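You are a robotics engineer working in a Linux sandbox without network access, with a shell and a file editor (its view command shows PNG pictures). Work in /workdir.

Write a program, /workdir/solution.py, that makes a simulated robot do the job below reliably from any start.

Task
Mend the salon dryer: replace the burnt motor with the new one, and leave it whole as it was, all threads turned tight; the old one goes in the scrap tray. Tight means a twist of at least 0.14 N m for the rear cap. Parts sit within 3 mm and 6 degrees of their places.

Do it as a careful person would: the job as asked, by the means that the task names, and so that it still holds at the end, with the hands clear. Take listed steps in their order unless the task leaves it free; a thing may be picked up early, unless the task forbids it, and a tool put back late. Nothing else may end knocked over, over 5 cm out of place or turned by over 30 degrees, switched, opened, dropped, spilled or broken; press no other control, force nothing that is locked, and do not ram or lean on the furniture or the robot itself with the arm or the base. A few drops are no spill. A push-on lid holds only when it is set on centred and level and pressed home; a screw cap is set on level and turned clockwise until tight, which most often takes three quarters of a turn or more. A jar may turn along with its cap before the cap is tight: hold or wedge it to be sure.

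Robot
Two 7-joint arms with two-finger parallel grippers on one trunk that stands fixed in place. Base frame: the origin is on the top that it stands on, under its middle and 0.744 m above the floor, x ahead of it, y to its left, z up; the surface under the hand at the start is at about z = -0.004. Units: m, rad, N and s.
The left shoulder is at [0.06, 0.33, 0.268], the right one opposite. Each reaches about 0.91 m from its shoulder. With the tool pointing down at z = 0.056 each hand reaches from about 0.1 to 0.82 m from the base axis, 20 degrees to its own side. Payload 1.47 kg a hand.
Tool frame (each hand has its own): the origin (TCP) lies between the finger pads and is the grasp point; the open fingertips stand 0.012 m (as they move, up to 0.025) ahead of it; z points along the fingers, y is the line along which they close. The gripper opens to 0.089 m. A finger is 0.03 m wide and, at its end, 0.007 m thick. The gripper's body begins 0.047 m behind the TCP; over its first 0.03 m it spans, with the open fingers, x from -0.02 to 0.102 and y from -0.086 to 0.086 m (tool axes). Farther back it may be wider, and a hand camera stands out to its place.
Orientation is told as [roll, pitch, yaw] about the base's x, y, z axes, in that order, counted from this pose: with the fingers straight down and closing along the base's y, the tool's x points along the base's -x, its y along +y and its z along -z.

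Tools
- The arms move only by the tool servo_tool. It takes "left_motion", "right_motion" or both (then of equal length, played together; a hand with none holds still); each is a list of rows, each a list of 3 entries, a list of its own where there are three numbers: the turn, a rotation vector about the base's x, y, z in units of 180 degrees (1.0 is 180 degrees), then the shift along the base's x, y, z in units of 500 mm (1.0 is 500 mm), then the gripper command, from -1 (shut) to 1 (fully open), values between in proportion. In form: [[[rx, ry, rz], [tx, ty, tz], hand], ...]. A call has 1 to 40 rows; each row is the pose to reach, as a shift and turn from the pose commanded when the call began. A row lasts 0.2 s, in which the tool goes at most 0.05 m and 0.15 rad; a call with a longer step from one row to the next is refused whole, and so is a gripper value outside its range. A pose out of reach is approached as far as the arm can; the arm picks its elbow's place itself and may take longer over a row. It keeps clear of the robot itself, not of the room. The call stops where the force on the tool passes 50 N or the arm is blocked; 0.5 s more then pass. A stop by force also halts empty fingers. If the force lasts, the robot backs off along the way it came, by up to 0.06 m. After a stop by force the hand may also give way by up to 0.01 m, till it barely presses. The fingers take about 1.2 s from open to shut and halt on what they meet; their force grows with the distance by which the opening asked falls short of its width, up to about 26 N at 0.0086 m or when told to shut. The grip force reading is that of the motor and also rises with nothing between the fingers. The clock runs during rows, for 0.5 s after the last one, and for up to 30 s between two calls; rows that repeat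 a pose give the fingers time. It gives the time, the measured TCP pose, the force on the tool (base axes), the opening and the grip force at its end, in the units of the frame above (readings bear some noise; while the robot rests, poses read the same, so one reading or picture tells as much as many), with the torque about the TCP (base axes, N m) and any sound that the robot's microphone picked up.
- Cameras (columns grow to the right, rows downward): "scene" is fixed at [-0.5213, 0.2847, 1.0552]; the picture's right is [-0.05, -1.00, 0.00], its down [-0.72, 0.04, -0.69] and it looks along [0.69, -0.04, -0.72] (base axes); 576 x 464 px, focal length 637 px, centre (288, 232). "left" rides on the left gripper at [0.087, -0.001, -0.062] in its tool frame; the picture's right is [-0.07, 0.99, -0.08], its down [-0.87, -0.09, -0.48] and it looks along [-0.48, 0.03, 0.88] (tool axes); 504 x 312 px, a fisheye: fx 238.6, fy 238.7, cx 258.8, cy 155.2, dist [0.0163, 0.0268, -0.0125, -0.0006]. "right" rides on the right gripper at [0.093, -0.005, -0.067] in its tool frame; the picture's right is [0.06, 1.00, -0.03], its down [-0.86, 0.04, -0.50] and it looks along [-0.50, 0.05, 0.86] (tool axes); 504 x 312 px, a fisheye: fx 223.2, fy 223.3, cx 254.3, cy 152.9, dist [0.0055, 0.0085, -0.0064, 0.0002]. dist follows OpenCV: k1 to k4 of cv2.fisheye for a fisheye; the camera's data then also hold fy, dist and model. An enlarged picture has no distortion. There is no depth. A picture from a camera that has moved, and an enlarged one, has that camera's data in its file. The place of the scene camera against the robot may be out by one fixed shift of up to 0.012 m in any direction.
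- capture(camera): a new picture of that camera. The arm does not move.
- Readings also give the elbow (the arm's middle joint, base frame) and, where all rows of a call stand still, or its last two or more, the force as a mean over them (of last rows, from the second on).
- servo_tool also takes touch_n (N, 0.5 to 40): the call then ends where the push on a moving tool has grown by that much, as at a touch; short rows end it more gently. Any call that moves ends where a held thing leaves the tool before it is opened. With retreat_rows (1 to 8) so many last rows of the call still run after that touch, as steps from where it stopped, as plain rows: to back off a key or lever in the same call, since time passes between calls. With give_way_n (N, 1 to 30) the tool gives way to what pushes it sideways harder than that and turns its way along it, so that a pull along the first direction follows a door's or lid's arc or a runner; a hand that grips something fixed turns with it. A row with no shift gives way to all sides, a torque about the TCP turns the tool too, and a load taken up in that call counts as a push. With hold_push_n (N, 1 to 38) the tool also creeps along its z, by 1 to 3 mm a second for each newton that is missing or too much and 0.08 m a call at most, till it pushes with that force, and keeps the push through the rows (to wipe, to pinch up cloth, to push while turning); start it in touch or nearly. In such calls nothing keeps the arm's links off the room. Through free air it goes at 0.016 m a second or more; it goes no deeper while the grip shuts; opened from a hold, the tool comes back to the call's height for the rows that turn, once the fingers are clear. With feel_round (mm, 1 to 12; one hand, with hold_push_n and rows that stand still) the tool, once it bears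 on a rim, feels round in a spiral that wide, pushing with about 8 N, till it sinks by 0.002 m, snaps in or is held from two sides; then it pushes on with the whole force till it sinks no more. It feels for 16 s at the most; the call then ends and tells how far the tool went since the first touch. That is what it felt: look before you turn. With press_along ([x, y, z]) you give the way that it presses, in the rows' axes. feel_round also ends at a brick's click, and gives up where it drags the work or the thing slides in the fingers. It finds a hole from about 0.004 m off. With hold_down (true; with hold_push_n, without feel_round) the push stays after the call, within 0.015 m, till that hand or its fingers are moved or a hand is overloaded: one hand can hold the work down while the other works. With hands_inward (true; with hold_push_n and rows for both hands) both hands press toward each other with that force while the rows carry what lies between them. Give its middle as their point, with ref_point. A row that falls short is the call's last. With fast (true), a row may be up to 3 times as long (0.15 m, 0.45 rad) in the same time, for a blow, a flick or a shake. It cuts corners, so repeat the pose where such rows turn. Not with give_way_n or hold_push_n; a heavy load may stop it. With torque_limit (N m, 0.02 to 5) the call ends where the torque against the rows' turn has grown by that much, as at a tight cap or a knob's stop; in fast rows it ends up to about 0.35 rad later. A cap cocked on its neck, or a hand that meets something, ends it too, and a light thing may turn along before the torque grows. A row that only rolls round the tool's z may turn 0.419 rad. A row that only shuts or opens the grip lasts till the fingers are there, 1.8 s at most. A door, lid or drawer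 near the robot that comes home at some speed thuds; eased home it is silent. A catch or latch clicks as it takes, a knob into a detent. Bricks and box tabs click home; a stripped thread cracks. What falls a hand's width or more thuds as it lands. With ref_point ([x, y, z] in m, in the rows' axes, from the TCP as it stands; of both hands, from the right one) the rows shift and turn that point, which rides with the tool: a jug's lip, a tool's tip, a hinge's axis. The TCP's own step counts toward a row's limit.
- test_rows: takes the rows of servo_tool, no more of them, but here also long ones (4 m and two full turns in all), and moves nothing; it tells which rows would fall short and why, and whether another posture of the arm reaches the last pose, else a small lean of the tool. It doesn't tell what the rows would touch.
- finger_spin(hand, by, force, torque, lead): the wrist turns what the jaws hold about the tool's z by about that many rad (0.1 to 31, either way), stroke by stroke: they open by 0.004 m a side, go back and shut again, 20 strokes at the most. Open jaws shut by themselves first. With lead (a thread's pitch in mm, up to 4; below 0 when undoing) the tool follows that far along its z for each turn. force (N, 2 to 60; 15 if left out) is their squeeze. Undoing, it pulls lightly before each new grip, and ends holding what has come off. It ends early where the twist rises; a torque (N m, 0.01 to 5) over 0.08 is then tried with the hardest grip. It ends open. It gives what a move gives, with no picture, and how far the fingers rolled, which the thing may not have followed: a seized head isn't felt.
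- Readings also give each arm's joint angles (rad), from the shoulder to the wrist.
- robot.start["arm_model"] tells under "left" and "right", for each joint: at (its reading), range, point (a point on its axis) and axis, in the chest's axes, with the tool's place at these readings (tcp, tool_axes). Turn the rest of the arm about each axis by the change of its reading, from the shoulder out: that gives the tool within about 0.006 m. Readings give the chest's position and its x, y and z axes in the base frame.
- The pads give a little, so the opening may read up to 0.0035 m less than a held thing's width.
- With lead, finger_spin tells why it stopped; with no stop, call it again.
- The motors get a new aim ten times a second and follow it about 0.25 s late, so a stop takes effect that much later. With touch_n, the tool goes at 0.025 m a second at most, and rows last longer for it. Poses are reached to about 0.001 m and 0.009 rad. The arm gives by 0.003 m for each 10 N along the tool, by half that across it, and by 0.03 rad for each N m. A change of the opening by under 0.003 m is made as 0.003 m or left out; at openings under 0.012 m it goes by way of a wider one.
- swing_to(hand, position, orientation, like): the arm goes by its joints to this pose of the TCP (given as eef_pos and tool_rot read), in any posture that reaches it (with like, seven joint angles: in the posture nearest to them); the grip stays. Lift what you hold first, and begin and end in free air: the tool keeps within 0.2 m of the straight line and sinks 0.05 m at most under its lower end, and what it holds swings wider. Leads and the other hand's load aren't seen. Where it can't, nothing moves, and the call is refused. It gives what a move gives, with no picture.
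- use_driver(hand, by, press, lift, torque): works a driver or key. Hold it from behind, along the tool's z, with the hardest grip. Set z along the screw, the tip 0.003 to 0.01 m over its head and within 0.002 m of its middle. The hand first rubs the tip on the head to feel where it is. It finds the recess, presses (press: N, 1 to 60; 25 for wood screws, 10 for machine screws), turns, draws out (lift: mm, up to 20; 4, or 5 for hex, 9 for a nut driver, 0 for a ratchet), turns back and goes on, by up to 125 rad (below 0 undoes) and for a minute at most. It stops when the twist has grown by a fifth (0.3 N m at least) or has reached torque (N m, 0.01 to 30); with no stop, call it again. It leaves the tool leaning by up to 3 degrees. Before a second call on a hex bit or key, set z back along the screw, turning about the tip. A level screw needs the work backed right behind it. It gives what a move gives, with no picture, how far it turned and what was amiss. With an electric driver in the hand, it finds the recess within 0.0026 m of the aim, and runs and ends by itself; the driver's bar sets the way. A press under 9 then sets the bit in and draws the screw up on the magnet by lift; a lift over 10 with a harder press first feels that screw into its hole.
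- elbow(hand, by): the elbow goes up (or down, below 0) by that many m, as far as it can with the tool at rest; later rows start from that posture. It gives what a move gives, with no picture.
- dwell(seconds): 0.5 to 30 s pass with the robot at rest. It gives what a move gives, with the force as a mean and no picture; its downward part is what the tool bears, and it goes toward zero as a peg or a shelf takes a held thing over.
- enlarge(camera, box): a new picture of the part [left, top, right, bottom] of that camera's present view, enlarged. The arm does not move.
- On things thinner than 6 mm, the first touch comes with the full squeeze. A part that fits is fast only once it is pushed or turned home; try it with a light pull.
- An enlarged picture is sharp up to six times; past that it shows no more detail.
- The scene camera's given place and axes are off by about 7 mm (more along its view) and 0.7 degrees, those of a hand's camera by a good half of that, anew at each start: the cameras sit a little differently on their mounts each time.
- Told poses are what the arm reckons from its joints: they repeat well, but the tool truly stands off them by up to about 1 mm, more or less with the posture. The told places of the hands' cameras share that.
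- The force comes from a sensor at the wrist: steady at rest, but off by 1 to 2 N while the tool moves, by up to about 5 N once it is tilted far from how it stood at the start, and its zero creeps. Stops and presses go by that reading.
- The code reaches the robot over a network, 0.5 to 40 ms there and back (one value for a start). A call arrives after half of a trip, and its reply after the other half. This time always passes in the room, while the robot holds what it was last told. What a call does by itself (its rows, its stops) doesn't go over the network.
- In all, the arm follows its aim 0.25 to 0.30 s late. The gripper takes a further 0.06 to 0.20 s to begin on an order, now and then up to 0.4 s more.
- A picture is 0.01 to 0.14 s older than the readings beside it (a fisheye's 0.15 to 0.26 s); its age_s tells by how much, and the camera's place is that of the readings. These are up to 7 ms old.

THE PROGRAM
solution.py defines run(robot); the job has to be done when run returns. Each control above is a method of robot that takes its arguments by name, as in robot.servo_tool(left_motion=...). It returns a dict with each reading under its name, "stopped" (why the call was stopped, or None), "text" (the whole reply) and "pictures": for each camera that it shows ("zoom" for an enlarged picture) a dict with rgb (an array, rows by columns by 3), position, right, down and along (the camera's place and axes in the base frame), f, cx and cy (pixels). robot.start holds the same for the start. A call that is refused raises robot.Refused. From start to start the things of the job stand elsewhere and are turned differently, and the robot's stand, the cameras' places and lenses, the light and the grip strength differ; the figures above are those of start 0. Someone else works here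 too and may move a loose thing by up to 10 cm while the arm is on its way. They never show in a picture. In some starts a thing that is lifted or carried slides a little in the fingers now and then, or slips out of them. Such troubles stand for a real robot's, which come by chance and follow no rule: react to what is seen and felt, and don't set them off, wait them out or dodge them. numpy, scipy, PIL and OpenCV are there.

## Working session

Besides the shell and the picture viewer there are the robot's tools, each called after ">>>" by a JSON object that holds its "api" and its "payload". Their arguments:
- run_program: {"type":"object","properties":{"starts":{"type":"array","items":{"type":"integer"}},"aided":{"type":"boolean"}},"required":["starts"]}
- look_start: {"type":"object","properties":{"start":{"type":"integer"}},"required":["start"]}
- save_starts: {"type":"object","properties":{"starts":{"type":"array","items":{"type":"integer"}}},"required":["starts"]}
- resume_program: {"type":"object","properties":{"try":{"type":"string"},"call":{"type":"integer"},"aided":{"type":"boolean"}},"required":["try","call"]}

Start 0 reads:
time: 0.0
left_eef_pos: [0.4144, 0.4421, 0.33]
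left_tool_rot: [0.0, 0.002, -0.001]
left_ft_force: [0.0, 0.0, 0.0]
left_ft_torque: [0.0, 0.0, 0.0]
left_finger_gap: 0.0889
left_gripper_force: 0.0
left_joint angles: [-0.995, -0.44, 0.548, 2.103, 0.225, 1.426, 2.616]
left_elbow: [0.0372, 0.2451, 0.5518]
right_eef_pos: [0.3884, 0.049, 0.3356]
right_tool_rot: [0.0, 0.0, 0.0]
right_ft_force: [0.0, 0.0, 0.0]
right_ft_torque: [0.0, 0.0, 0.0]
right_finger_gap: 0.0889
right_gripper_force: 0.1
right_joint angles: [0.757, 0.079, 0.103, 1.639, -0.009, 1.424, -2.278]
right_elbow: [0.1109, -0.2739, 0.5561]
chest position: [-0.0, 0.0001, 0.2681]
chest axes: [[1.0, -0.0004, 0.0], [0.0004, 1.0, 0.0], [0.0, 0.0, 1.0]]
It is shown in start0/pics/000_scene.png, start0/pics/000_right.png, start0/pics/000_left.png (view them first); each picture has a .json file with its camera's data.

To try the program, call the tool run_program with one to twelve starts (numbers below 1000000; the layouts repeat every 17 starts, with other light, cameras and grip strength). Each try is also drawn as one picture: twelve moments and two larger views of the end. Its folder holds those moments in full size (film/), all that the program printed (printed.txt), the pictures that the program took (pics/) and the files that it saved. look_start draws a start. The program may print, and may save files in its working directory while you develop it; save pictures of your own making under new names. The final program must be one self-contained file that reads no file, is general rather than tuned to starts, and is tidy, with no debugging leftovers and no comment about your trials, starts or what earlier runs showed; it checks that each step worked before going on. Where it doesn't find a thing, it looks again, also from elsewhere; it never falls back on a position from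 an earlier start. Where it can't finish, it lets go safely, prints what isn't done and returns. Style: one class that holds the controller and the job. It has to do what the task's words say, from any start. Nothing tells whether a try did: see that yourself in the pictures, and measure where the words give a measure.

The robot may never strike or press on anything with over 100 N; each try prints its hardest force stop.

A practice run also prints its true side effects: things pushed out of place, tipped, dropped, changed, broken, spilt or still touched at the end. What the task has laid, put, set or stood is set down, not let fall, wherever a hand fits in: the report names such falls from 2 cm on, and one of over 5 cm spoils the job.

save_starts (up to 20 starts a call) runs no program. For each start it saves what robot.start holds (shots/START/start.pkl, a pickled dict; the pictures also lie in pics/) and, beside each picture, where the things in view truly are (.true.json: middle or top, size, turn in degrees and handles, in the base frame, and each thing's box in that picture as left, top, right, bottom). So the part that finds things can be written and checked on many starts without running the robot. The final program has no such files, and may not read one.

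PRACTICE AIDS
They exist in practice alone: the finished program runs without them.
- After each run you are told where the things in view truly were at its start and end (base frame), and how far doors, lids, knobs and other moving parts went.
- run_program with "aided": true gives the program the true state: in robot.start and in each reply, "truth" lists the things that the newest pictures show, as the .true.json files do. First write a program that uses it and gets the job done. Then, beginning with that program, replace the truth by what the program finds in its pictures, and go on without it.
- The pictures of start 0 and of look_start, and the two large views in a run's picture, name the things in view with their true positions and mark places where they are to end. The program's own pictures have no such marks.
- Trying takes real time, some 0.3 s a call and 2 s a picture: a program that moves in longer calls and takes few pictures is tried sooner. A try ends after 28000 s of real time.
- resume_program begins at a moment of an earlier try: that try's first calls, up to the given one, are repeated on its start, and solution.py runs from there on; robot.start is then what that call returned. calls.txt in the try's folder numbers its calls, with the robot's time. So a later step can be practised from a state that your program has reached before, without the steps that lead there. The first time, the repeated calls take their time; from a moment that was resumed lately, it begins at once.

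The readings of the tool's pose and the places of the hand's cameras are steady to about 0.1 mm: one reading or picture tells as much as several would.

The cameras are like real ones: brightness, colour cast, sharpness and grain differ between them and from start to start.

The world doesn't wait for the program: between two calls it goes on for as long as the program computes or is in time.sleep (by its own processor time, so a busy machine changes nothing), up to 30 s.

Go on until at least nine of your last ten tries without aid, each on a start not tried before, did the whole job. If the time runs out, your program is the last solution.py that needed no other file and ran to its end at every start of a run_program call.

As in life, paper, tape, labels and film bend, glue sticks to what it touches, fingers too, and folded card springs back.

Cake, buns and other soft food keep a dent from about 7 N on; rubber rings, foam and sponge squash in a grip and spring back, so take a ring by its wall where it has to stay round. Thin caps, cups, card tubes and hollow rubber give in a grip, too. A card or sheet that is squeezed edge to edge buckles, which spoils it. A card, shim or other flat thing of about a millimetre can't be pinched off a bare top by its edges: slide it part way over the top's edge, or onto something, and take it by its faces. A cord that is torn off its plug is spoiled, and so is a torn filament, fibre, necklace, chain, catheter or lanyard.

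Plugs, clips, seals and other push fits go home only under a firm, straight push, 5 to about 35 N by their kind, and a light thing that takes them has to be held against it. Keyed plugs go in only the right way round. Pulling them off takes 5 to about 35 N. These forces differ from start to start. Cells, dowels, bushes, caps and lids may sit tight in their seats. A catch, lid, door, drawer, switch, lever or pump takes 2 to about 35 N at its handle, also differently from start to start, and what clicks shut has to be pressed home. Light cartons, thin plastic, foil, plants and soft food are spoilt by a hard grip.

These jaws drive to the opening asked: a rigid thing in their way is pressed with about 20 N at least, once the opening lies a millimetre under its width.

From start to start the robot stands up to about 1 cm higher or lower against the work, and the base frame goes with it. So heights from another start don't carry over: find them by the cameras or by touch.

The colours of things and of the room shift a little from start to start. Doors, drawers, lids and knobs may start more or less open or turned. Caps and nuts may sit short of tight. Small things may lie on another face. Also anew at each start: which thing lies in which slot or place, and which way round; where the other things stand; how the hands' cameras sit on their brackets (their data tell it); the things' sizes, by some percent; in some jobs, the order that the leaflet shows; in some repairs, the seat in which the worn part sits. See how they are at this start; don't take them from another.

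```bash
cd /workdir; ls -laR . | head -50; for f in start0/pics/*.json; do echo $f; cat $f; echo; done; nproc; free -g; python3 -V
```

```text
.:
total 16
drwxr-xr-x  4 agent agent 4096 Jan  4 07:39 .
drwxr-xr-x 22 root  root  4096 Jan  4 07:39 ..
drwxr-xr-x  2 agent agent 4096 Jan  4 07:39 pics
drwxr-xr-x  3 agent agent 4096 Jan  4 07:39 start0

./pics:
total 8
drwxr-xr-x 2 agent agent 4096 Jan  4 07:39 .
drwxr-xr-x 4 agent agent 4096 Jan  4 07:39 ..

./start0:
total 12
drwxr-xr-x 3 agent agent 4096 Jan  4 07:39 .
drwxr-xr-x 4 agent agent 4096 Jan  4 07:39 ..
drwxr-xr-x 2 agent agent 4096 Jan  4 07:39 pics

./start0/pics:
total 788
drwxr-xr-x 2 agent agent   4096 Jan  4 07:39 .
drwxr-xr-x 3 agent agent   4096 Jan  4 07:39 ..
-rw-r--r-- 1 agent agent    273 Jan  1  1970 000_left.json
-rw-r--r-- 1 agent agent 202587 Jan  1  1970 000_left.png
-rw-r--r-- 1 agent agent    273 Jan  1  1970 000_right.json
-rw-r--r-- 1 agent agent 227344 Jan  1  1970 000_right.png
-rw-r--r-- 1 agent agent    200 Jan  1  1970 000_scene.json
-rw-r--r-- 1 agent agent 350606 Jan  1  1970 000_scene.png
start0/pics/000_left.json
{"position": [0.3286, 0.4422, 0.3913], "right": [0.068, 0.9949, 0.0745], "down": [0.875, -0.0953, 0.4745], "along": [0.4792, 0.0329, -0.8771], "f": 238.6, "cx": 258.8, "cy": 155.2, "fy": 238.7, "dist": [0.0163, 0.0268, -0.0125, -0.0006], "model": "fisheye", "age_s": 0.177}
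start0/pics/000_right.json
{"position": [0.296, 0.0438, 0.4034], "right": [-0.0632, 0.9977, 0.0241], "down": [0.8634, 0.0425, 0.5028], "along": [0.5006, 0.0527, -0.8641], "f": 223.2, "cx": 254.3, "cy": 152.9, "fy": 223.3, "dist": [0.0055, 0.0085, -0.0064, 0.0002], "model": "fisheye", "age_s": 0.232}
start0/pics/000_scene.json
{"position": [-0.5213, 0.2847, 1.0552], "right": [-0.0515, -0.9987, 0.0], "down": [-0.7195, 0.0371, -0.6936], "along": [0.6926, -0.0357, -0.7204], "f": 637.4, "cx": 288.0, "cy": 232.0, "age_s": 0.038}
2
               total        used        free      shared  buff/cache   available
Mem:               3           0           3           0           0           3
Swap:              0           0           0
Python 3.13.15
```

View /workdir/start0/pics/000_scene.png

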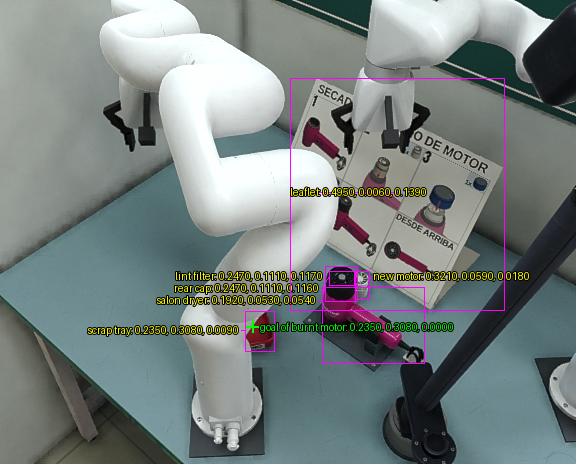

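View /workdir/start0/pics/000_right.png

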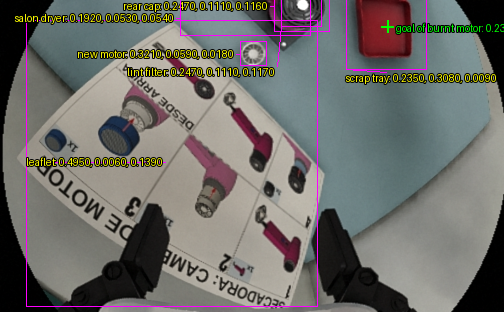

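View /workdir/start0/pics/000_left.png

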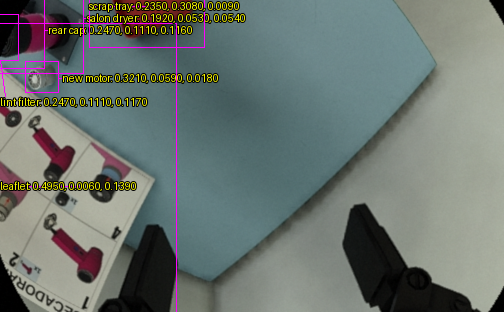

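>>> {"api": "save_starts", "payload": {"starts": [0,1,2,3,4,5,6,7,8,9,10,11,12,13,14,15,16]}}

```text
shots/0: start.pkl, pics/000_scene.true.json, pics/000_right.true.json, pics/000_left.true.json
shots/1: start.pkl, pics/000_scene.true.json, pics/000_right.true.json, pics/000_left.true.json
shots/2: start.pkl, pics/000_scene.true.json, pics/000_right.true.json, pics/000_left.true.json
shots/3: start.pkl, pics/000_scene.true.json, pics/000_right.true.json, pics/000_left.true.json
shots/4: start.pkl, pics/000_scene.true.json, pics/000_right.true.json, pics/000_left.true.json
shots/5: start.pkl, pics/000_scene.true.json, pics/000_right.true.json, pics/000_left.true.json
shots/6: start.pkl, pics/000_scene.true.json, pics/000_right.true.json, pics/000_left.true.json
shots/7: start.pkl, pics/000_scene.true.json, pics/000_right.true.json, pics/000_left.true.json
shots/8: start.pkl, pics/000_scene.true.json, pics/000_right.true.json, pics/000_left.true.json
shots/9: start.pkl, pics/000_scene.true.json, pics/000_right.true.json, pics/000_left.true.json
shots/10: start.pkl, pics/000_scene.true.json, pics/000_right.true.json, pics/000_left.true.json
shots/11: start.pkl, pics/000_scene.true.json, pics/000_right.true.json, pics/000_left.true.json
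shots/12: start.pkl, pics/000_scene.true.json, pics/000_right.true.json, pics/000_left.true.json
shots/13: start.pkl, pics/000_scene.true.json, pics/000_right.true.json, pics/000_left.true.json
shots/14: start.pkl, pics/000_scene.true.json, pics/000_right.true.json, pics/000_left.true.json
shots/15: start.pkl, pics/000_scene.true.json, pics/000_right.true.json, pics/000_left.true.json
shots/16: start.pkl, pics/000_scene.true.json, pics/000_right.true.json, pics/000_left.true.json
```

>>> {"api": "look_start", "payload": {"start": 1}}

```text
time: 0.0
left_eef_pos: [0.3826, 0.5144, 0.3061]
left_tool_rot: [0.002, -0.002, 0.0]
left_ft_force: [0.0, 0.0, 0.0]
left_ft_torque: [0.0, 0.0, 0.0]
left_finger_gap: 0.0889
left_gripper_force: 0.0
left_joint angles: [-0.761, -0.375, 0.202, 2.182, 0.075, 1.328, 2.552]
left_elbow: [0.0239, 0.2811, 0.559]
right_eef_pos: [0.4633, 0.0124, 0.2983]
right_tool_rot: [0.002, -0.003, -0.001]
right_ft_force: [0.0, 0.0, 0.0]
right_ft_torque: [0.0, 0.0, 0.0]
right_finger_gap: 0.0889
right_gripper_force: 0.0
right_joint angles: [0.55, 0.171, 0.171, 1.634, -0.03, 1.337, -2.416]
right_elbow: [0.1411, -0.2699, 0.548]
chest position: [-0.0002, -0.0001, 0.2681]
chest axes: [[1.0, -0.0003, 0.0], [0.0003, 1.0, 0.0], [0.0, 0.0, 1.0]]
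pictures: runs/002_start1/pics/000_scene.png, runs/002_start1/pics/000_right.png, runs/002_start1/pics/000_left.png
```

```bash
cd /workdir; ls -R shots/0; cat shots/0/pics/*.true.json; python3 -c "
import pickle
d=pickle.load(open('shots/0/start.pkl','rb'))
for k,v in d.items():
    if k=='pictures':
        for c,p in v.items(): print(c,{a:(b if a!='rgb' else b.shape) for a,b in p.items()})
    else: print(k,repr(v))
"; pip list 2>/dev/null
```

```text
shots/0:
pics
start.pkl

shots/0/pics:
000_left.json
000_left.png
000_left.true.json
000_right.json
000_right.png
000_right.true.json
000_scene.json
000_scene.png
000_scene.true.json
{"time_s": 0.0, "things": [{"name": "new motor", "centre": [0.321, 0.059, 0.018], "size": [0.042, 0.042, 0.045], "yaw": -73.0, "tilt": 0, "foot_top_z": [-0.004, 0.041], "box": [25, 61, 58, 92]}, {"name": "lint filter", "centre": [0.247, 0.111, 0.117], "size": [0.047, 0.047, 0.021], "yaw": -133.0, "tilt": 0, "foot_top_z": [0.107, 0.128], "box": [-8, 14, 18, 60]}, {"name": "rear cap", "centre": [0.247, 0.111, 0.116], "size": [0.057, 0.057, 0.036], "yaw": -46.0, "tilt": 0, "foot_top_z": [0.098, 0.135], "box": [-13, -3, 44, 68]}, {"name": "scrap", "top": [0.235, 0.308, 0.0], "size": [0.112, 0.112], "yaw": -78.0}, {"name": "leaflet", "centre": [0.495, 0.006, 0.139], "size": [0.453, 0.208, 0.286], "yaw": -134.0, "tilt": 0, "foot_top_z": [-0.004, 0.282], "box": [-14, 23, 176, 352]}, {"name": "salon dryer", "centre": [0.192, 0.053, 0.054], "size": [0.225, 0.064, 0.106], "yaw": -133.0, "tilt": 0, "foot_top_z": [0.0, 0.107], "box": [-14, -36, 83, 73]}, {"name": "scrap tray", "centre": [0.235, 0.308, 0.009], "size": [0.118, 0.118, 0.026], "yaw": -78.0, "tilt": 0, "foot_top_z": [-0.004, 0.022], "box": [89, -60, 204, 47]}]}{"time_s": 0.0, "things": [{"name":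 "new motor", "centre": [0.321, 0.059, 0.018], "size": [0.042, 0.042, 0.045], "yaw": -73.0, "tilt": 0, "foot_top_z": [-0.004, 0.041], "box": [240, 41, 266, 65]}, {"name": "lint filter", "centre": [0.247, 0.111, 0.117], "size": [0.047, 0.047, 0.021], "yaw": -133.0, "tilt": 0, "foot_top_z": [0.107, 0.128], "box": [281, -12, 321, 26]}, {"name": "rear cap", "centre": [0.247, 0.111, 0.116], "size": [0.057, 0.057, 0.036], "yaw": -46.0, "tilt": 0, "foot_top_z": [0.098, 0.135], "box": [274, -19, 329, 31]}, {"name": "scrap", "top": [0.235, 0.308, 0.0], "size": [0.112, 0.112], "yaw": -78.0}, {"name": "leaflet", "centre": [0.495, 0.006, 0.139], "size": [0.453, 0.208, 0.286], "yaw": -134.0, "tilt": 0, "foot_top_z": [-0.004, 0.282], "box": [26, 20, 317, 306]}, {"name": "salon dryer", "centre": [0.192, 0.053, 0.054], "size": [0.225, 0.064, 0.106], "yaw": -133.0, "tilt": 0, "foot_top_z": [0.0, 0.107], "box": [180, -72, 310, 35]}, {"name": "scrap tray", "centre": [0.235, 0.308, 0.009], "size": [0.118, 0.118, 0.026], "yaw": -78.0, "tilt": 0, "foot_top_z": [-0.004, 0.022], "box": [346, -15, 426, 69]}]}{"time_s": 0.0, "things": [{"name": "new motor", "centre": [0.321, 0.059, 0.018], "size": [0.042, 0.042, 0.045], "yaw": -73.0, "tilt": 0, "foot_top_z": [-0.004, 0.041], "box": [355, 271, 369, 299]}, {"name": "lint filter", "centre": [0.247, 0.111, 0.117], "size": [0.047, 0.047, 0.021], "yaw": -133.0, "tilt": 0, "foot_top_z": [0.107, 0.128], "box": [329, 271, 354, 285]}, {"name": "rear cap", "centre": [0.247, 0.111, 0.116], "size": [0.057, 0.057, 0.036], "yaw": -46.0, "tilt": 0, "foot_top_z": [0.098, 0.135], "box": [325, 266, 357, 301]}, {"name": "scrap", "top": [0.235, 0.308, 0.0], "size": [0.112, 0.112], "yaw": -78.0}, {"name": "leaflet", "centre": [0.495, 0.006, 0.139], "size": [0.453, 0.208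, 0.286], "yaw": -134.0, "tilt": 0, "foot_top_z": [-0.004, 0.282], "box": [290, 78, 504, 310]}, {"name": "salon dryer", "centre": [0.192, 0.053, 0.054], "size": [0.225, 0.064, 0.106], "yaw": -133.0, "tilt": 0, "foot_top_z": [0.0, 0.107], "box": [322, 287, 424, 363]}, {"name": "scrap tray", "centre": [0.235, 0.308, 0.009], "size": [0.118, 0.118, 0.026], "yaw": -78.0, "tilt": 0, "foot_top_z": [-0.004, 0.022], "box": [245, 311, 274, 351]}]}stopped None
text 'time: 0.0\nleft_eef_pos: [0.4144, 0.4421, 0.33]\nleft_tool_rot: [0.0, 0.002, -0.001]\nleft_ft_force: [0.0, 0.0, 0.0]\nleft_ft_torque: [0.0, 0.0, 0.0]\nleft_finger_gap: 0.0889\nleft_gripper_force: 0.0\nleft_joint angles: [-0.995, -0.44, 0.548, 2.103, 0.225, 1.426, 2.616]\nleft_elbow: [0.0372, 0.2451, 0.5518]\nright_eef_pos: [0.3884, 0.049, 0.3356]\nright_tool_rot: [0.0, 0.0, 0.0]\nright_ft_force: [0.0, 0.0, 0.0]\nright_ft_torque: [0.0, 0.0, 0.0]\nright_finger_gap: 0.0889\nright_gripper_force: 0.1\nright_joint angles: [0.757, 0.079, 0.103, 1.639, -0.009, 1.424, -2.278]\nright_elbow: [0.1109, -0.2739, 0.5561]\nchest position: [-0.0, 0.0001, 0.2681]\nchest axes: [[1.0, -0.0004, 0.0], [0.0004, 1.0, 0.0], [0.0, 0.0, 1.0]]'
time 0.0
left_eef_pos [0.4144, 0.4421, 0.33]
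left_tool_rot [0.0, 0.002, -0.001]
left_ft_force [0.0, 0.0, 0.0]
left_ft_torque [0.0, 0.0, 0.0]
left_finger_gap 0.0889
left_gripper_force 0.0
left_joint angles [-0.995, -0.44, 0.548, 2.103, 0.225, 1.426, 2.616]
left_elbow [0.0372, 0.2451, 0.5518]
right_eef_pos [0.3884, 0.049, 0.3356]
right_tool_rot [0.0, 0.0, 0.0]
right_ft_force [0.0, 0.0, 0.0]
right_ft_torque [0.0, 0.0, 0.0]
right_finger_gap 0.0889
right_gripper_force 0.1
right_joint angles [0.757, 0.079, 0.103, 1.639, -0.009, 1.424, -2.278]
right_elbow [0.1109, -0.2739, 0.5561]
chest position [-0.0, 0.0001, 0.2681]
chest axes [[1.0, -0.0004, 0.0], [0.0004, 1.0, 0.0], [0.0, 0.0, 1.0]]
scene {'position': array([-0.5213,  0.2847,  1.0552]), 'right': array([-0.0515, -0.9987,  0.    ]), 'down': array([-0.7195,  0.0371, -0.6936]), 'along': array([ 0.6926, -0.0357, -0.7204]), 'f': 637.4, 'cx': 288.0, 'cy': 232.0, 'age_s': 0.038, 'rgb': (464, 576, 3)}
right {'position': array([0.296 , 0.0438, 0.4034]), 'right': array([-0.0632,  0.9977,  0.0241]), 'down': array([0.8634, 0.0425, 0.5028]), 'along': array([ 0.5006,  0.0527, -0.8641]), 'f': 223.2, 'cx': 254.3, 'cy': 152.9, 'fy': 223.3, 'dist': array([ 0.0055,  0.0085, -0.0064,  0.0002]), 'model': 'fisheye', 'age_s': 0.232, 'rgb': (312, 504, 3)}
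left {'position': array([0.3286, 0.4422, 0.3913]), 'right': array([0.068 , 0.9949, 0.0745]), 'down': array([ 0.875 , -0.0953,  0.4745]), 'along': array([ 0.4792,  0.0329, -0.8771]), 'f': 238.6, 'cx': 258.8, 'cy': 155.2, 'fy': 238.7, 'dist': array([ 0.0163,  0.0268, -0.0125, -0.0006]), 'model': 'fisheye', 'age_s': 0.177, 'rgb': (312, 504, 3)}
arm_model {'left': {'at': [-0.99466, -0.4393, 0.54803, 2.10295, 0.22567, 1.42541, 2.61695], 'range': [[-3.05433, 3.05433], [-2.02458, 2.05949], [-3.05433, 3.05433], [-0.05236, 3.15905], [-3.05433, 3.05433], [-1.65806, 3.10669], [-3.05433, 3.05433]], 'point': [[0.06, 0.33, 0.0], [0.06, 0.33, 0.0], [-0.0079, 0.2255, 0.2652], [0.0371, 0.2446, 0.2843], [0.3488, 0.4045, 0.3089], [0.3488, 0.4045, 0.3089], [0.4145, 0.4425, 0.2118]], 'axis': [[0.0, 0.0, -1.0], [-0.8386, 0.5447, 0.0], [0.2317, 0.3567, -0.905], [-0.4589, 0.8604, 0.2216], [-0.8567, -0.4946, 0.1463], [-0.5, 0.866, 0.0003], [0.0015, 0.0005, 1.0]], 'slides': [False, False, False, False, False, False, False], 'tcp': [0.4143, 0.4424, 0.062], 'tool_axes': [[-1.0, 0.001, 0.0015], [0.001, 1.0, -0.0005], [-0.0015, -0.0005, -1.0]]}, 'right': {'at': [0.75817, 0.07906, 0.10385, 1.63921, -0.0082, 1.42332, -2.27835], 'range': [[-3.05433, 3.05433], [-2.02458, 2.05949], [-3.05433, 3.05433], [-0.05236, 3.15905], [-3.05433, 3.05433], [-1.65806, 3.10669], [-3.05433, 3.05433]], 'point': [[0.06, -0.33, 0.0], [0.06, -0.33, 0.0], [0.0768, -0.3141, 0.2921], [0.1108, -0.2744, 0.288], [0.339, -0.0088, 0.3145], [0.339, -0.0088, 0.3145], [0.3885, 0.049, 0.2176]], 'axis': [[0.0, 0.0, 1.0], [-0.6876, 0.7261, 0.0], [0.0573, 0.0543, 0.9969], [-0.7589, 0.6511, 0.0082], [0.6432, 0.7516, -0.1464], [-0.7597, 0.6502, 0.0001], [0.0003, 0.0005, -1.0]], 'slides': [False, False, False, False, False, False, False], 'tcp':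 [0.3885, 0.0491, 0.0678], 'tool_axes': [[-1.0, 0.0003, -0.0003], [0.0003, 1.0, 0.0005], [0.0003, 0.0005, -1.0]]}}
```

```bash
cd /workdir; mkdir -p view; cat > mont.py <<'E'
import sys,pickle,numpy as np,cv2
from PIL import Image
def mont(ims,n,out,labels=None):
    h=max(i.shape[0] for i in ims);w=max(i.shape[1] for i in ims)
    r=(len(ims)+n-1)//n
    M=np.zeros((r*h,n*w,3),np.uint8)
    for k,i in enumerate(ims):
        i=np.ascontiguousarray(i).copy()
        if labels is not None: cv2.putText(i,str(labels[k]),(4,18),0,0.6,(255,255,0),2)
        M[k//n*h:k//n*h+i.shape[0],k%n*w:k%n*w+i.shape[1]]=i
    Image.fromarray(M).save(out)
if __name__=='__main__':
    for cam in ['scene','right','left']:
        for a,rng in enumerate([range(0,9),range(9,17)]):
            mont([pickle.load(open(f'shots/{s}/start.pkl','rb'))['pictures'][cam]['rgb'] for s in rng],3,f'view/m_{cam}{a}.png',list(rng))
E
python3 mont.py
```

```text
(no output)
```

View /workdir/view/m_scene0.png

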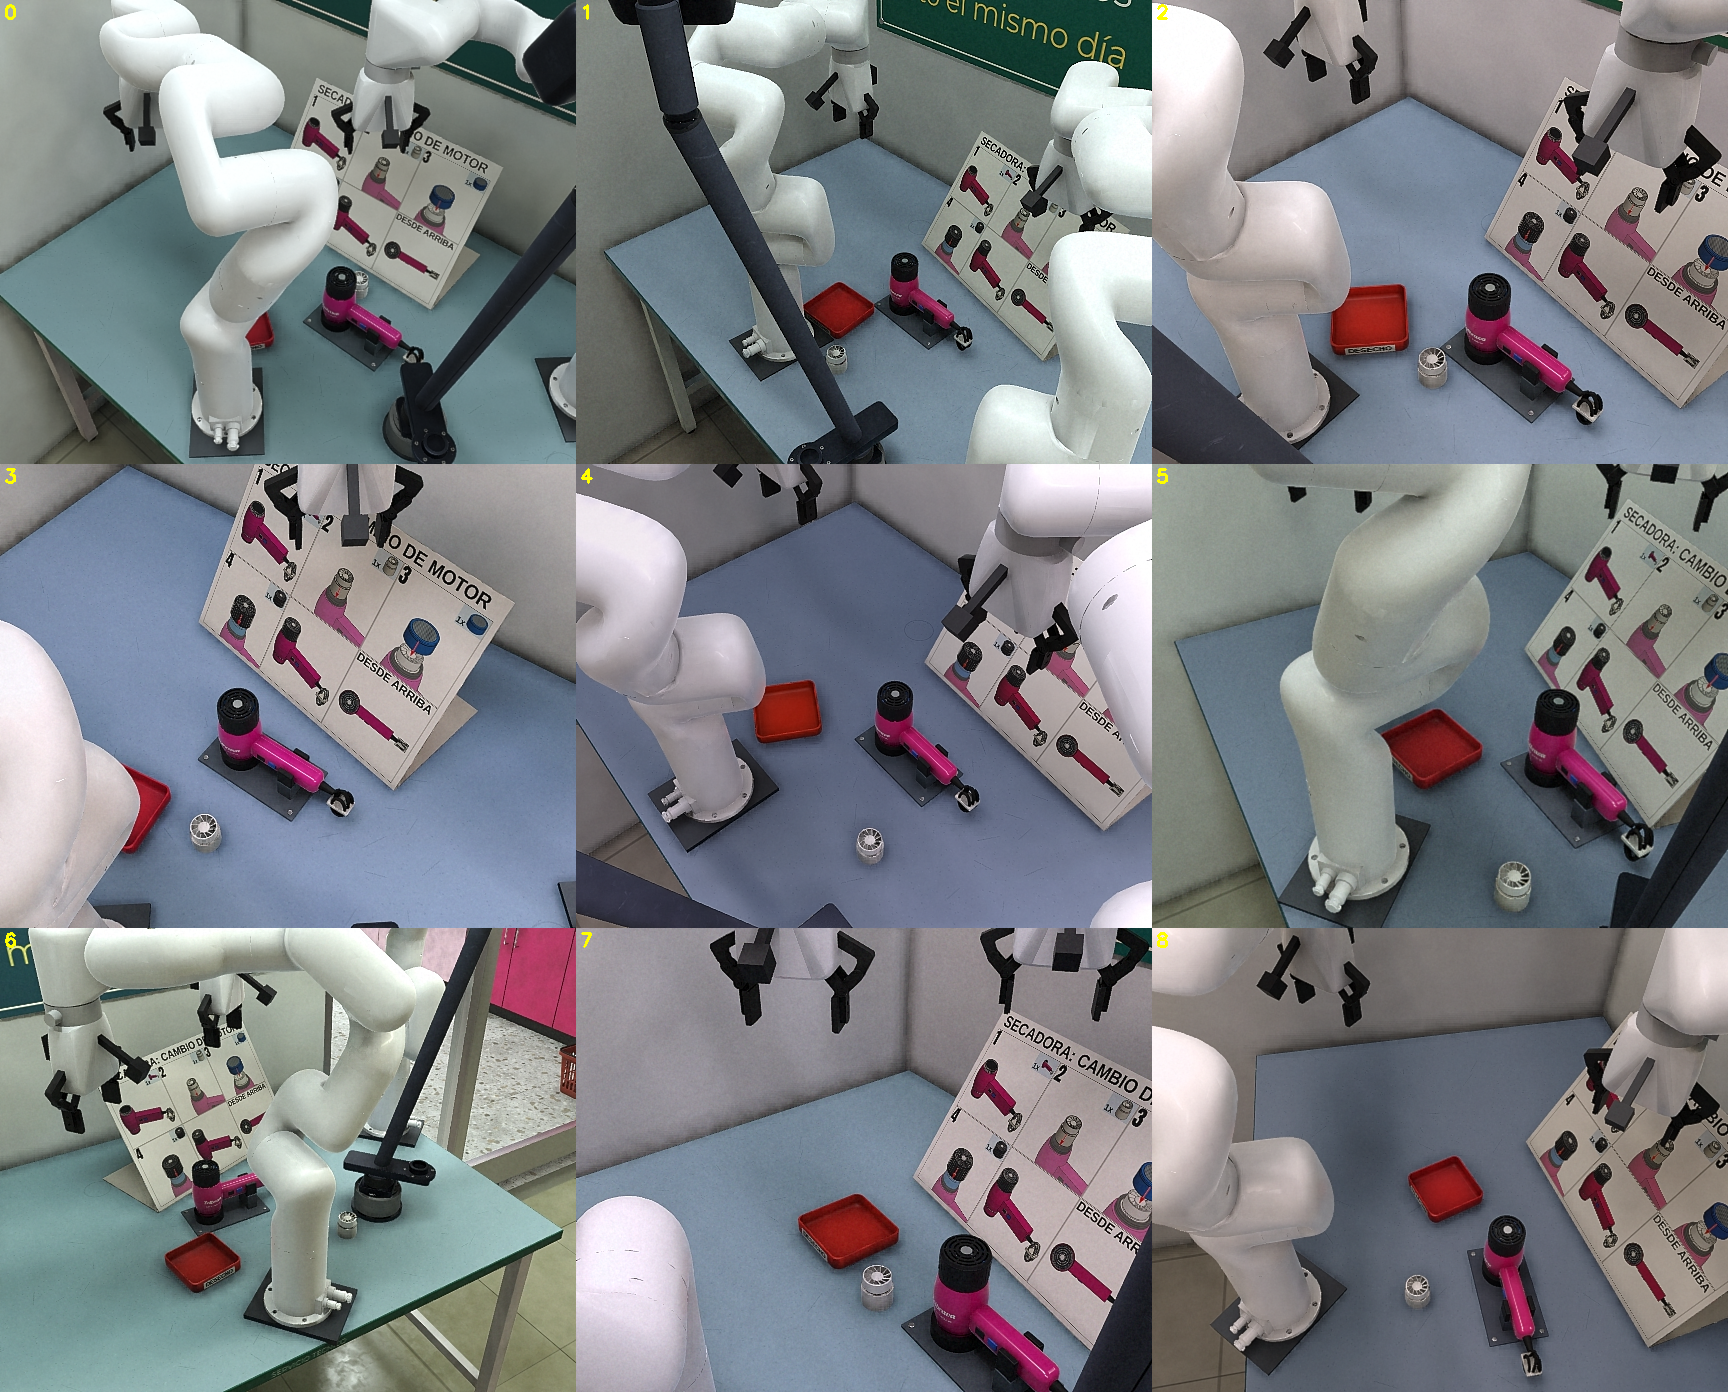

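View /workdir/view/m_scene1.png

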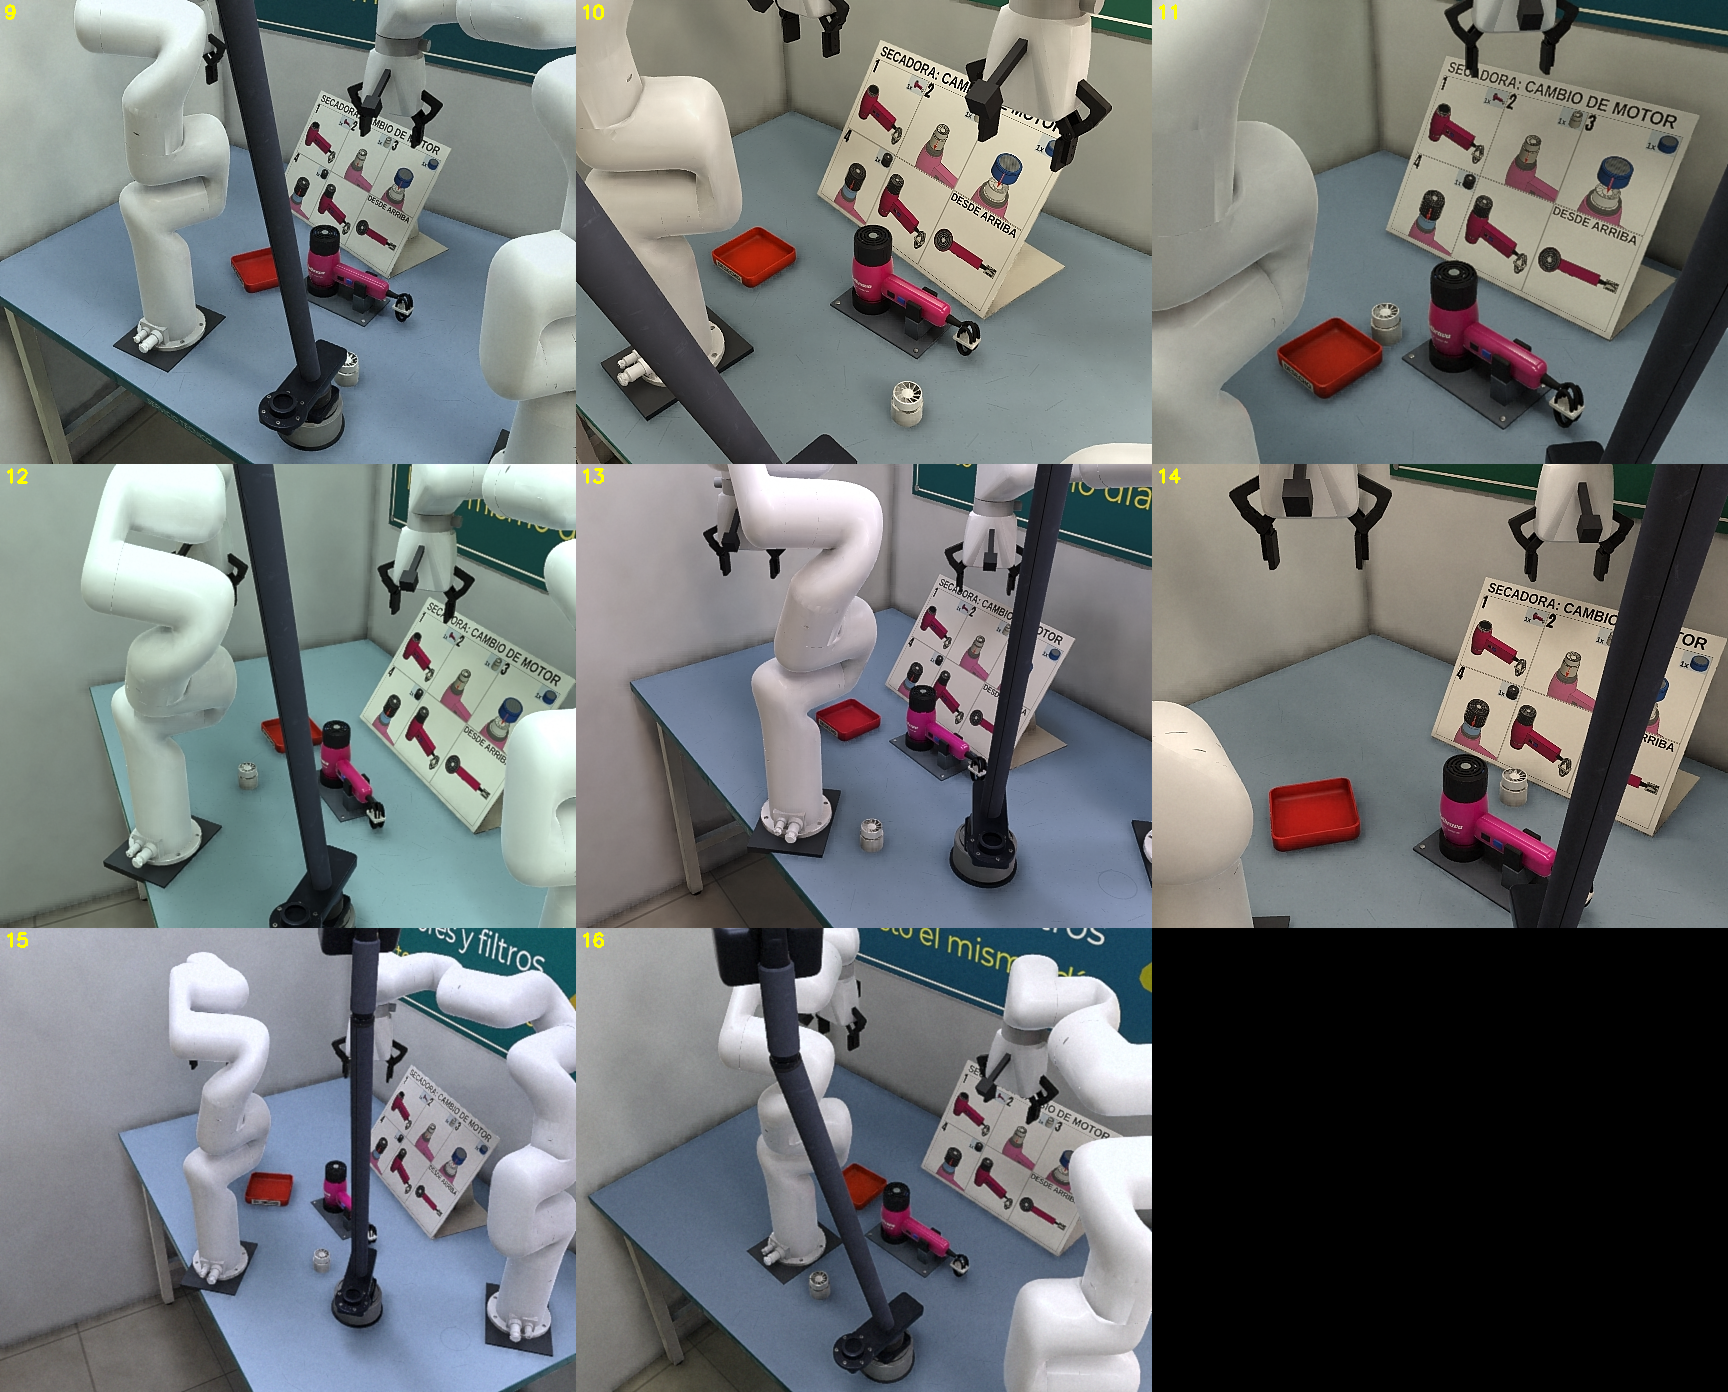

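```bash
cd /workdir; python3 -c "
import pickle,json,glob
for s in range(17):
    d=pickle.load(open(f'shots/{s}/start.pkl','rb'))
    T={}
    for f in glob.glob(f'shots/{s}/pics/*.true.json'):
        for t in json.load(open(f))['things']: T[t['name']]=t
    print(s,'L',d['left_eef_pos'],'R',d['right_eef_pos'],d['pictures']['scene']['position'])
    for n in sorted(T):
        t=T[n]
        if n!='scrap':print('    ',n,t.get('centre'),t['size'],t['yaw'],t.get('tilt'),t.get('foot_top_z'))
"; python3 -c "
import cv2,scipy,numpy;print(cv2.__version__,scipy.__version__,numpy.__version__)"; python3 -c "import torch"; python3 -c "import matplotlib"; which gcc g++
```

```text
0 L [0.4144, 0.4421, 0.33] R [0.3884, 0.049, 0.3356] [-0.5213  0.2847  1.0552]
     leaflet [0.495, 0.006, 0.139] [0.453, 0.208, 0.286] -134.0 0 [-0.004, 0.282]
     lint filter [0.247, 0.111, 0.117] [0.047, 0.047, 0.021] -133.0 0 [0.107, 0.128]
     new motor [0.321, 0.059, 0.018] [0.042, 0.042, 0.045] -73.0 0 [-0.004, 0.041]
     rear cap [0.247, 0.111, 0.116] [0.057, 0.057, 0.036] -46.0 0 [0.098, 0.135]
     salon dryer [0.192, 0.053, 0.054] [0.225, 0.064, 0.106] -133.0 0 [0.0, 0.107]
     scrap tray [0.235, 0.308, 0.009] [0.118, 0.118, 0.026] -78.0 0 [-0.004, 0.022]
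1 L [0.3826, 0.5144, 0.3061] R [0.4633, 0.0124, 0.2983] [-0.3374 -0.4883  0.9591]
     leaflet [0.551, 0.165, 0.13] [0.423, 0.194, 0.267] -97.0 0 [-0.003, 0.264]
     lint filter [0.313, 0.25, 0.113] [0.045, 0.045, 0.02] -86.0 0 [0.103, 0.123]
     new motor [0.107, 0.205, 0.018] [0.04, 0.04, 0.043] 12.0 0 [-0.003, 0.039]
     rear cap [0.313, 0.25, 0.112] [0.055, 0.055, 0.035] 6.0 0 [0.094, 0.129]
     salon dryer [0.318, 0.174, 0.052] [0.214, 0.061, 0.101] -86.0 0 [0.001, 0.103]
     scrap tray [0.192, 0.321, 0.008] [0.115, 0.115, 0.023] -82.0 0 [-0.003, 0.02]
2 L [0.3757, 0.5197, 0.3008] R [0.3881, 0.0546, 0.3495] [-0.1467 -0.1596  0.7752]
     leaflet [0.56, 0.102, 0.133] [0.43, 0.197, 0.271] -102.0 0 [-0.003, 0.269]
     lint filter [0.322, 0.18, 0.12] [0.047, 0.047, 0.021] -94.0 0 [0.109, 0.131]
     new motor [0.233, 0.208, 0.02] [0.042, 0.042, 0.045] -109.0 0 [-0.003, 0.042]
     rear cap [0.322, 0.18, 0.118] [0.058, 0.058, 0.037] -94.0 0 [0.1, 0.137]
     salon dryer [0.317, 0.099, 0.055] [0.227, 0.065, 0.107] -94.0 0 [0.001, 0.11]
     scrap tray [0.24, 0.345, 0.011] [0.116, 0.116, 0.027] -43.0 0 [-0.003, 0.024]
3 L [0.3855, 0.544, 0.3348] R [0.4628, 0.0152, 0.3144] [-0.122   0.1224  0.8275]
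     leaflet [0.514, -0.002, 0.131] [0.437, 0.2, 0.276] -139.0 0 [-0.007, 0.269]
     lint filter [0.356, 0.145, 0.109] [0.045, 0.045, 0.02] -128.0 0 [0.099, 0.119]
     new motor [0.226, 0.195, 0.014] [0.04, 0.04, 0.043] 29.0 0 [-0.007, 0.036]
     rear cap [0.356, 0.145, 0.108] [0.055, 0.055, 0.035] -10.0 0 [0.091, 0.126]
     salon dryer [0.309, 0.085, 0.048] [0.214, 0.061, 0.101] -128.0 0 [-0.003, 0.099]
     scrap tray [0.274, 0.311, 0.005] [0.103, 0.103, 0.025] -120.0 0 [-0.007, 0.018]
4 L [0.3641, 0.49, 0.3299] R [0.3858, 0.0663, 0.3405] [-0.0549 -0.218   0.8636]
     leaflet [0.601, 0.088, 0.13] [0.439, 0.201, 0.277] -94.0 0 [-0.008, 0.269]
     lint filter [0.347, 0.214, 0.111] [0.046, 0.046, 0.021] -90.0 0 [0.1, 0.121]
     new motor [0.186, 0.085, 0.014] [0.041, 0.041, 0.044] 172.0 0 [-0.008, 0.035]
     rear cap [0.347, 0.214, 0.11] [0.056, 0.056, 0.036] 43.0 0 [0.092, 0.128]
     salon dryer [0.347, 0.135, 0.048] [0.221, 0.063, 0.104] -90.0 0 [-0.005, 0.101]
     scrap tray [0.241, 0.384, 0.003] [0.115, 0.115, 0.023] -119.0 0 [-0.008, 0.015]
5 L [0.3462, 0.487, 0.3438] R [0.3841, 0.0761, 0.3692] [-0.3656  0.0644  0.6555]
     leaflet [0.474, 0.039, 0.133] [0.437, 0.2, 0.276] -143.0 0 [-0.005, 0.271]
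     lint filter [0.292, 0.141, 0.117] [0.047, 0.047, 0.021] -130.0 0 [0.106, 0.127]
     new motor [0.076, 0.135, 0.017] [0.042, 0.042, 0.045] -68.0 0 [-0.005, 0.04]
     rear cap [0.292, 0.141, 0.116] [0.057, 0.057, 0.036] -12.0 0 [0.098, 0.134]
     salon dryer [0.24, 0.08, 0.053] [0.225, 0.064, 0.106] -130.0 0 [-0.001, 0.107]
     scrap tray [0.272, 0.315, 0.008] [0.118, 0.118, 0.025] -123.0 0 [-0.005, 0.02]
6 L [0.3741, 0.3962, 0.3664] R [0.3157, 0.0555, 0.3729] [-0.2098  1.1045  0.8434]
     leaflet [0.454, -0.052, 0.128] [0.436, 0.2, 0.275] -109.0 0 [-0.01, 0.266]
     lint filter [0.323, 0.16, 0.107] [0.045, 0.045, 0.02] -129.0 0 [0.097, 0.117]
     new motor [0.036, 0.107, 0.012] [0.04, 0.04, 0.043] 162.0 0 [-0.01, 0.033]
     rear cap [0.323, 0.16, 0.106] [0.055, 0.055, 0.035] -129.0 0 [0.088, 0.123]
     salon dryer [0.275, 0.101, 0.046] [0.216, 0.061, 0.102] -129.0 0 [-0.006, 0.097]
     scrap tray [0.267, 0.302, 0.004] [0.111, 0.111, 0.027] -119.0 0 [-0.01, 0.017]
7 L [0.3659, 0.2834, 0.3648] R [0.4628, 0.0138, 0.365] [-0.2631  0.0596  0.625 ]
     leaflet [0.507, -0.036, 0.13] [0.43, 0.197, 0.272] -139.0 0 [-0.006, 0.266]
     lint filter [0.291, 0.073, 0.117] [0.047, 0.047, 0.021] -132.0 0 [0.106, 0.127]
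     new motor [0.327, 0.182, 0.016] [0.042, 0.042, 0.045] 70.0 0 [-0.006, 0.039]
     rear cap [0.291, 0.073, 0.116] [0.058, 0.058, 0.037] 36.0 0 [0.098, 0.135]
     salon dryer [0.237, 0.013, 0.052] [0.227, 0.064, 0.107] -132.0 0 [-0.002, 0.106]
     scrap tray [0.442, 0.25, 0.006] [0.114, 0.114, 0.024] -133.0 0 [-0.006, 0.018]
8 L [0.3839, 0.4688, 0.3168] R [0.4625, -0.0028, 0.2941] [-0.0874 -0.0923  0.8314]
     leaflet [0.541, -0.043, 0.133] [0.434, 0.199, 0.274] -124.0 0 [-0.004, 0.27]
     lint filter [0.314, 0.082, 0.111] [0.044, 0.044, 0.02] -133.0 0 [0.101, 0.122]
     new motor [0.197, 0.164, 0.017] [0.04, 0.04, 0.042] -65.0 0 [-0.004, 0.038]
     rear cap [0.314, 0.082, 0.11] [0.055, 0.055, 0.035] -133.0 0 [0.092, 0.127]
     salon dryer [0.262, 0.027, 0.051] [0.213, 0.061, 0.101] -133.0 0 [0.0, 0.102]
     scrap tray [0.389, 0.249, 0.009] [0.106, 0.106, 0.027] -116.0 0 [-0.004, 0.023]
9 L [0.4148, 0.521, 0.3553] R [0.3866, 0.0586, 0.331] [-0.6049 -0.3276  0.7933]
     leaflet [0.574, 0.199, 0.126] [0.41, 0.188, 0.259] -113.0 0 [-0.003, 0.256]
     lint filter [0.313, 0.145, 0.12] [0.047, 0.047, 0.021] -96.0 0 [0.109, 0.131]
     new motor [0.115, -0.006, 0.019] [0.042, 0.042, 0.045] -85.0 0 [-0.003, 0.042]
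     rear cap [0.313, 0.145, 0.118] [0.058, 0.058, 0.037] -96.0 0 [0.099, 0.137]
     salon dryer [0.304, 0.064, 0.055] [0.227, 0.065, 0.107] -96.0 0 [0.001, 0.109]
     scrap tray [0.295, 0.278, 0.009] [0.112, 0.112, 0.025] -126.0 0 [-0.003, 0.022]
10 L [0.4502, 0.4676, 0.3272] R [0.3901, 0.028, 0.328] [-0.1623 -0.2748  0.6538]
     leaflet [0.557, 0.277, 0.134] [0.451, 0.207, 0.285] -97.0 0 [-0.009, 0.276]
     lint filter [0.336, 0.213, 0.111] [0.046, 0.046, 0.021] -86.0 0 [0.1, 0.122]
     new motor [0.218, 0.034, 0.013] [0.041, 0.041, 0.044] 138.0 0 [-0.009, 0.035]
     rear cap [0.336, 0.213, 0.11] [0.056, 0.056, 0.036] 54.0 0 [0.092, 0.129]
     salon dryer [0.342, 0.134, 0.048] [0.221, 0.063, 0.104] -86.0 0 [-0.005, 0.101]
     scrap tray [0.266, 0.431, 0.004] [0.108, 0.108, 0.025] -87.0 0 [-0.009, 0.016]
11 L [0.4364, 0.4767, 0.3688] R [0.497, -0.0197, 0.3451] [-0.3293  0.1858  0.5794]
     leaflet [0.571, -0.074, 0.142] [0.455, 0.209, 0.287] -140.0 0 [-0.002, 0.286]
     lint filter [0.323, 0.078, 0.121] [0.047, 0.047, 0.021] -141.0 0 [0.11, 0.132]
     new motor [0.383, 0.164, 0.021] [0.042, 0.042, 0.045] -89.0 0 [-0.002, 0.043]
     rear cap [0.323, 0.078, 0.121] [0.058, 0.058, 0.037] 27.0 0 [0.102, 0.139]
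     salon dryer [0.26, 0.027, 0.056] [0.227, 0.065, 0.107] -141.0 0 [0.002, 0.111]
     scrap tray [0.335, 0.241, 0.011] [0.104, 0.104, 0.025] -141.0 0 [-0.002, 0.023]
12 L [0.3278, 0.3924, 0.3588] R [0.4624, 0.023, 0.3485] [-0.5981 -0.2698  0.7525]
     leaflet [0.553, -0.046, 0.137] [0.446, 0.205, 0.282] -131.0 0 [-0.004, 0.278]
     lint filter [0.364, 0.139, 0.111] [0.044, 0.044, 0.02] -130.0 0 [0.101, 0.121]
     new motor [0.277, 0.29, 0.017] [0.039, 0.039, 0.042] -131.0 0 [-0.004, 0.038]
     rear cap [0.364, 0.139, 0.109] [0.054, 0.054, 0.034] -130.0 0 [0.092, 0.126]
     salon dryer [0.315, 0.081, 0.05] [0.212, 0.06, 0.1] -130.0 0 [0.0, 0.101]
     scrap tray [0.476, 0.294, 0.008] [0.114, 0.114, 0.023] -130.0 0 [-0.004, 0.02]
13 L [0.3697, 0.4832, 0.3418] R [0.4625, 0.0219, 0.3016] [-0.7831  0.091   0.7608]
     leaflet [0.465, 0.025, 0.123] [0.413, 0.189, 0.261] -140.0 0 [-0.007, 0.254]
     lint filter [0.324, 0.128, 0.108] [0.044, 0.044, 0.02] -136.0 0 [0.098, 0.118]
     new motor [0.015, 0.188, 0.014] [0.04, 0.04, 0.042] 25.0 0 [-0.007, 0.035]
     rear cap [0.324, 0.128, 0.108] [0.054, 0.054, 0.034] 32.0 0 [0.09, 0.125]
     salon dryer [0.27, 0.075, 0.048] [0.213, 0.061, 0.101] -136.0 0 [-0.003, 0.099]
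     scrap tray [0.378, 0.291, 0.006] [0.108, 0.108, 0.025] -133.0 0 [-0.007, 0.018]
14 L [0.321, 0.2236, 0.3707] R [0.4807, -0.1031, 0.3009] [-0.3937  0.1185  0.5699]
     leaflet [0.457, -0.119, 0.121] [0.393, 0.18, 0.248] -133.0 0 [-0.003, 0.245]
     lint filter [0.248, 0.055, 0.113] [0.045, 0.045, 0.02] -135.0 0 [0.102, 0.123]
     new motor [0.353, -0.027, 0.018] [0.04, 0.04, 0.043] 27.0 0 [-0.003, 0.039]
     rear cap [0.248, 0.055, 0.112] [0.055, 0.055, 0.035] 21.0 0 [0.095, 0.13]
     salon dryer [0.194, 0.001, 0.052] [0.214, 0.061, 0.101] -135.0 0 [0.0, 0.103]
     scrap tray [0.314, 0.257, 0.01] [0.115, 0.115, 0.026] -168.0 0 [-0.003, 0.023]
15 L [0.4403, 0.4681, 0.3042] R [0.3874, 0.0594, 0.3542] [-0.9552 -0.1206  1.0268]
     leaflet [0.476, -0.095, 0.123] [0.406, 0.186, 0.257] -145.0 0 [-0.005, 0.252]
     lint filter [0.325, 0.114, 0.11] [0.044, 0.044, 0.02] -139.0 0 [0.1, 0.12]
     new motor [0.104, 0.1, 0.016] [0.039, 0.039, 0.042] 33.0 0 [-0.005, 0.037]
     rear cap [0.325, 0.114, 0.109] [0.054, 0.054, 0.034] -11.0 0 [0.092, 0.127]
     salon dryer [0.268, 0.065, 0.05] [0.212, 0.06, 0.1] -139.0 0 [-0.001, 0.1]
     scrap tray [0.345, 0.294, 0.008] [0.116, 0.116, 0.025] -83.0 0 [-0.005, 0.02]
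16 L [0.3482, 0.4957, 0.3358] R [0.3877, 0.0573, 0.3494] [-0.4791 -0.4618  1.0431]
     leaflet [0.533, 0.109, 0.126] [0.402, 0.185, 0.254] -91.0 0 [-0.002, 0.253]
     lint filter [0.234, 0.199, 0.119] [0.047, 0.047, 0.021] -88.0 0 [0.109, 0.13]
     new motor [0.012, 0.199, 0.021] [0.042, 0.042, 0.045] -126.0 0 [-0.002, 0.043]
     rear cap [0.234, 0.199, 0.119] [0.057, 0.057, 0.036] 88.0 0 [0.101, 0.137]
     salon dryer [0.237, 0.12, 0.056] [0.224, 0.064, 0.106] -88.0 0 [0.002, 0.109]
     scrap tray [0.275, 0.366, 0.011] [0.111, 0.111, 0.025] -84.0 0 [-0.002, 0.023]
4.12.0 1.16.1 2.3.5Traceback (most recent call last):
  File "<string>", line 1, in <module>
    import torch
ModuleNotFoundError: No module named 'torch'
Traceback (most recent call last):
  File "<string>", line 1, in <module>
    import matplotlib
ModuleNotFoundError: No module named 'matplotlib'
which: no gcc in (/usr/local/sbin:/usr/local/bin:/usr/sbin:/usr/bin:/sbin:/bin)
which: no g++ in (/usr/local/sbin:/usr/local/bin:/usr/sbin:/usr/bin:/sbin:/bin)
```

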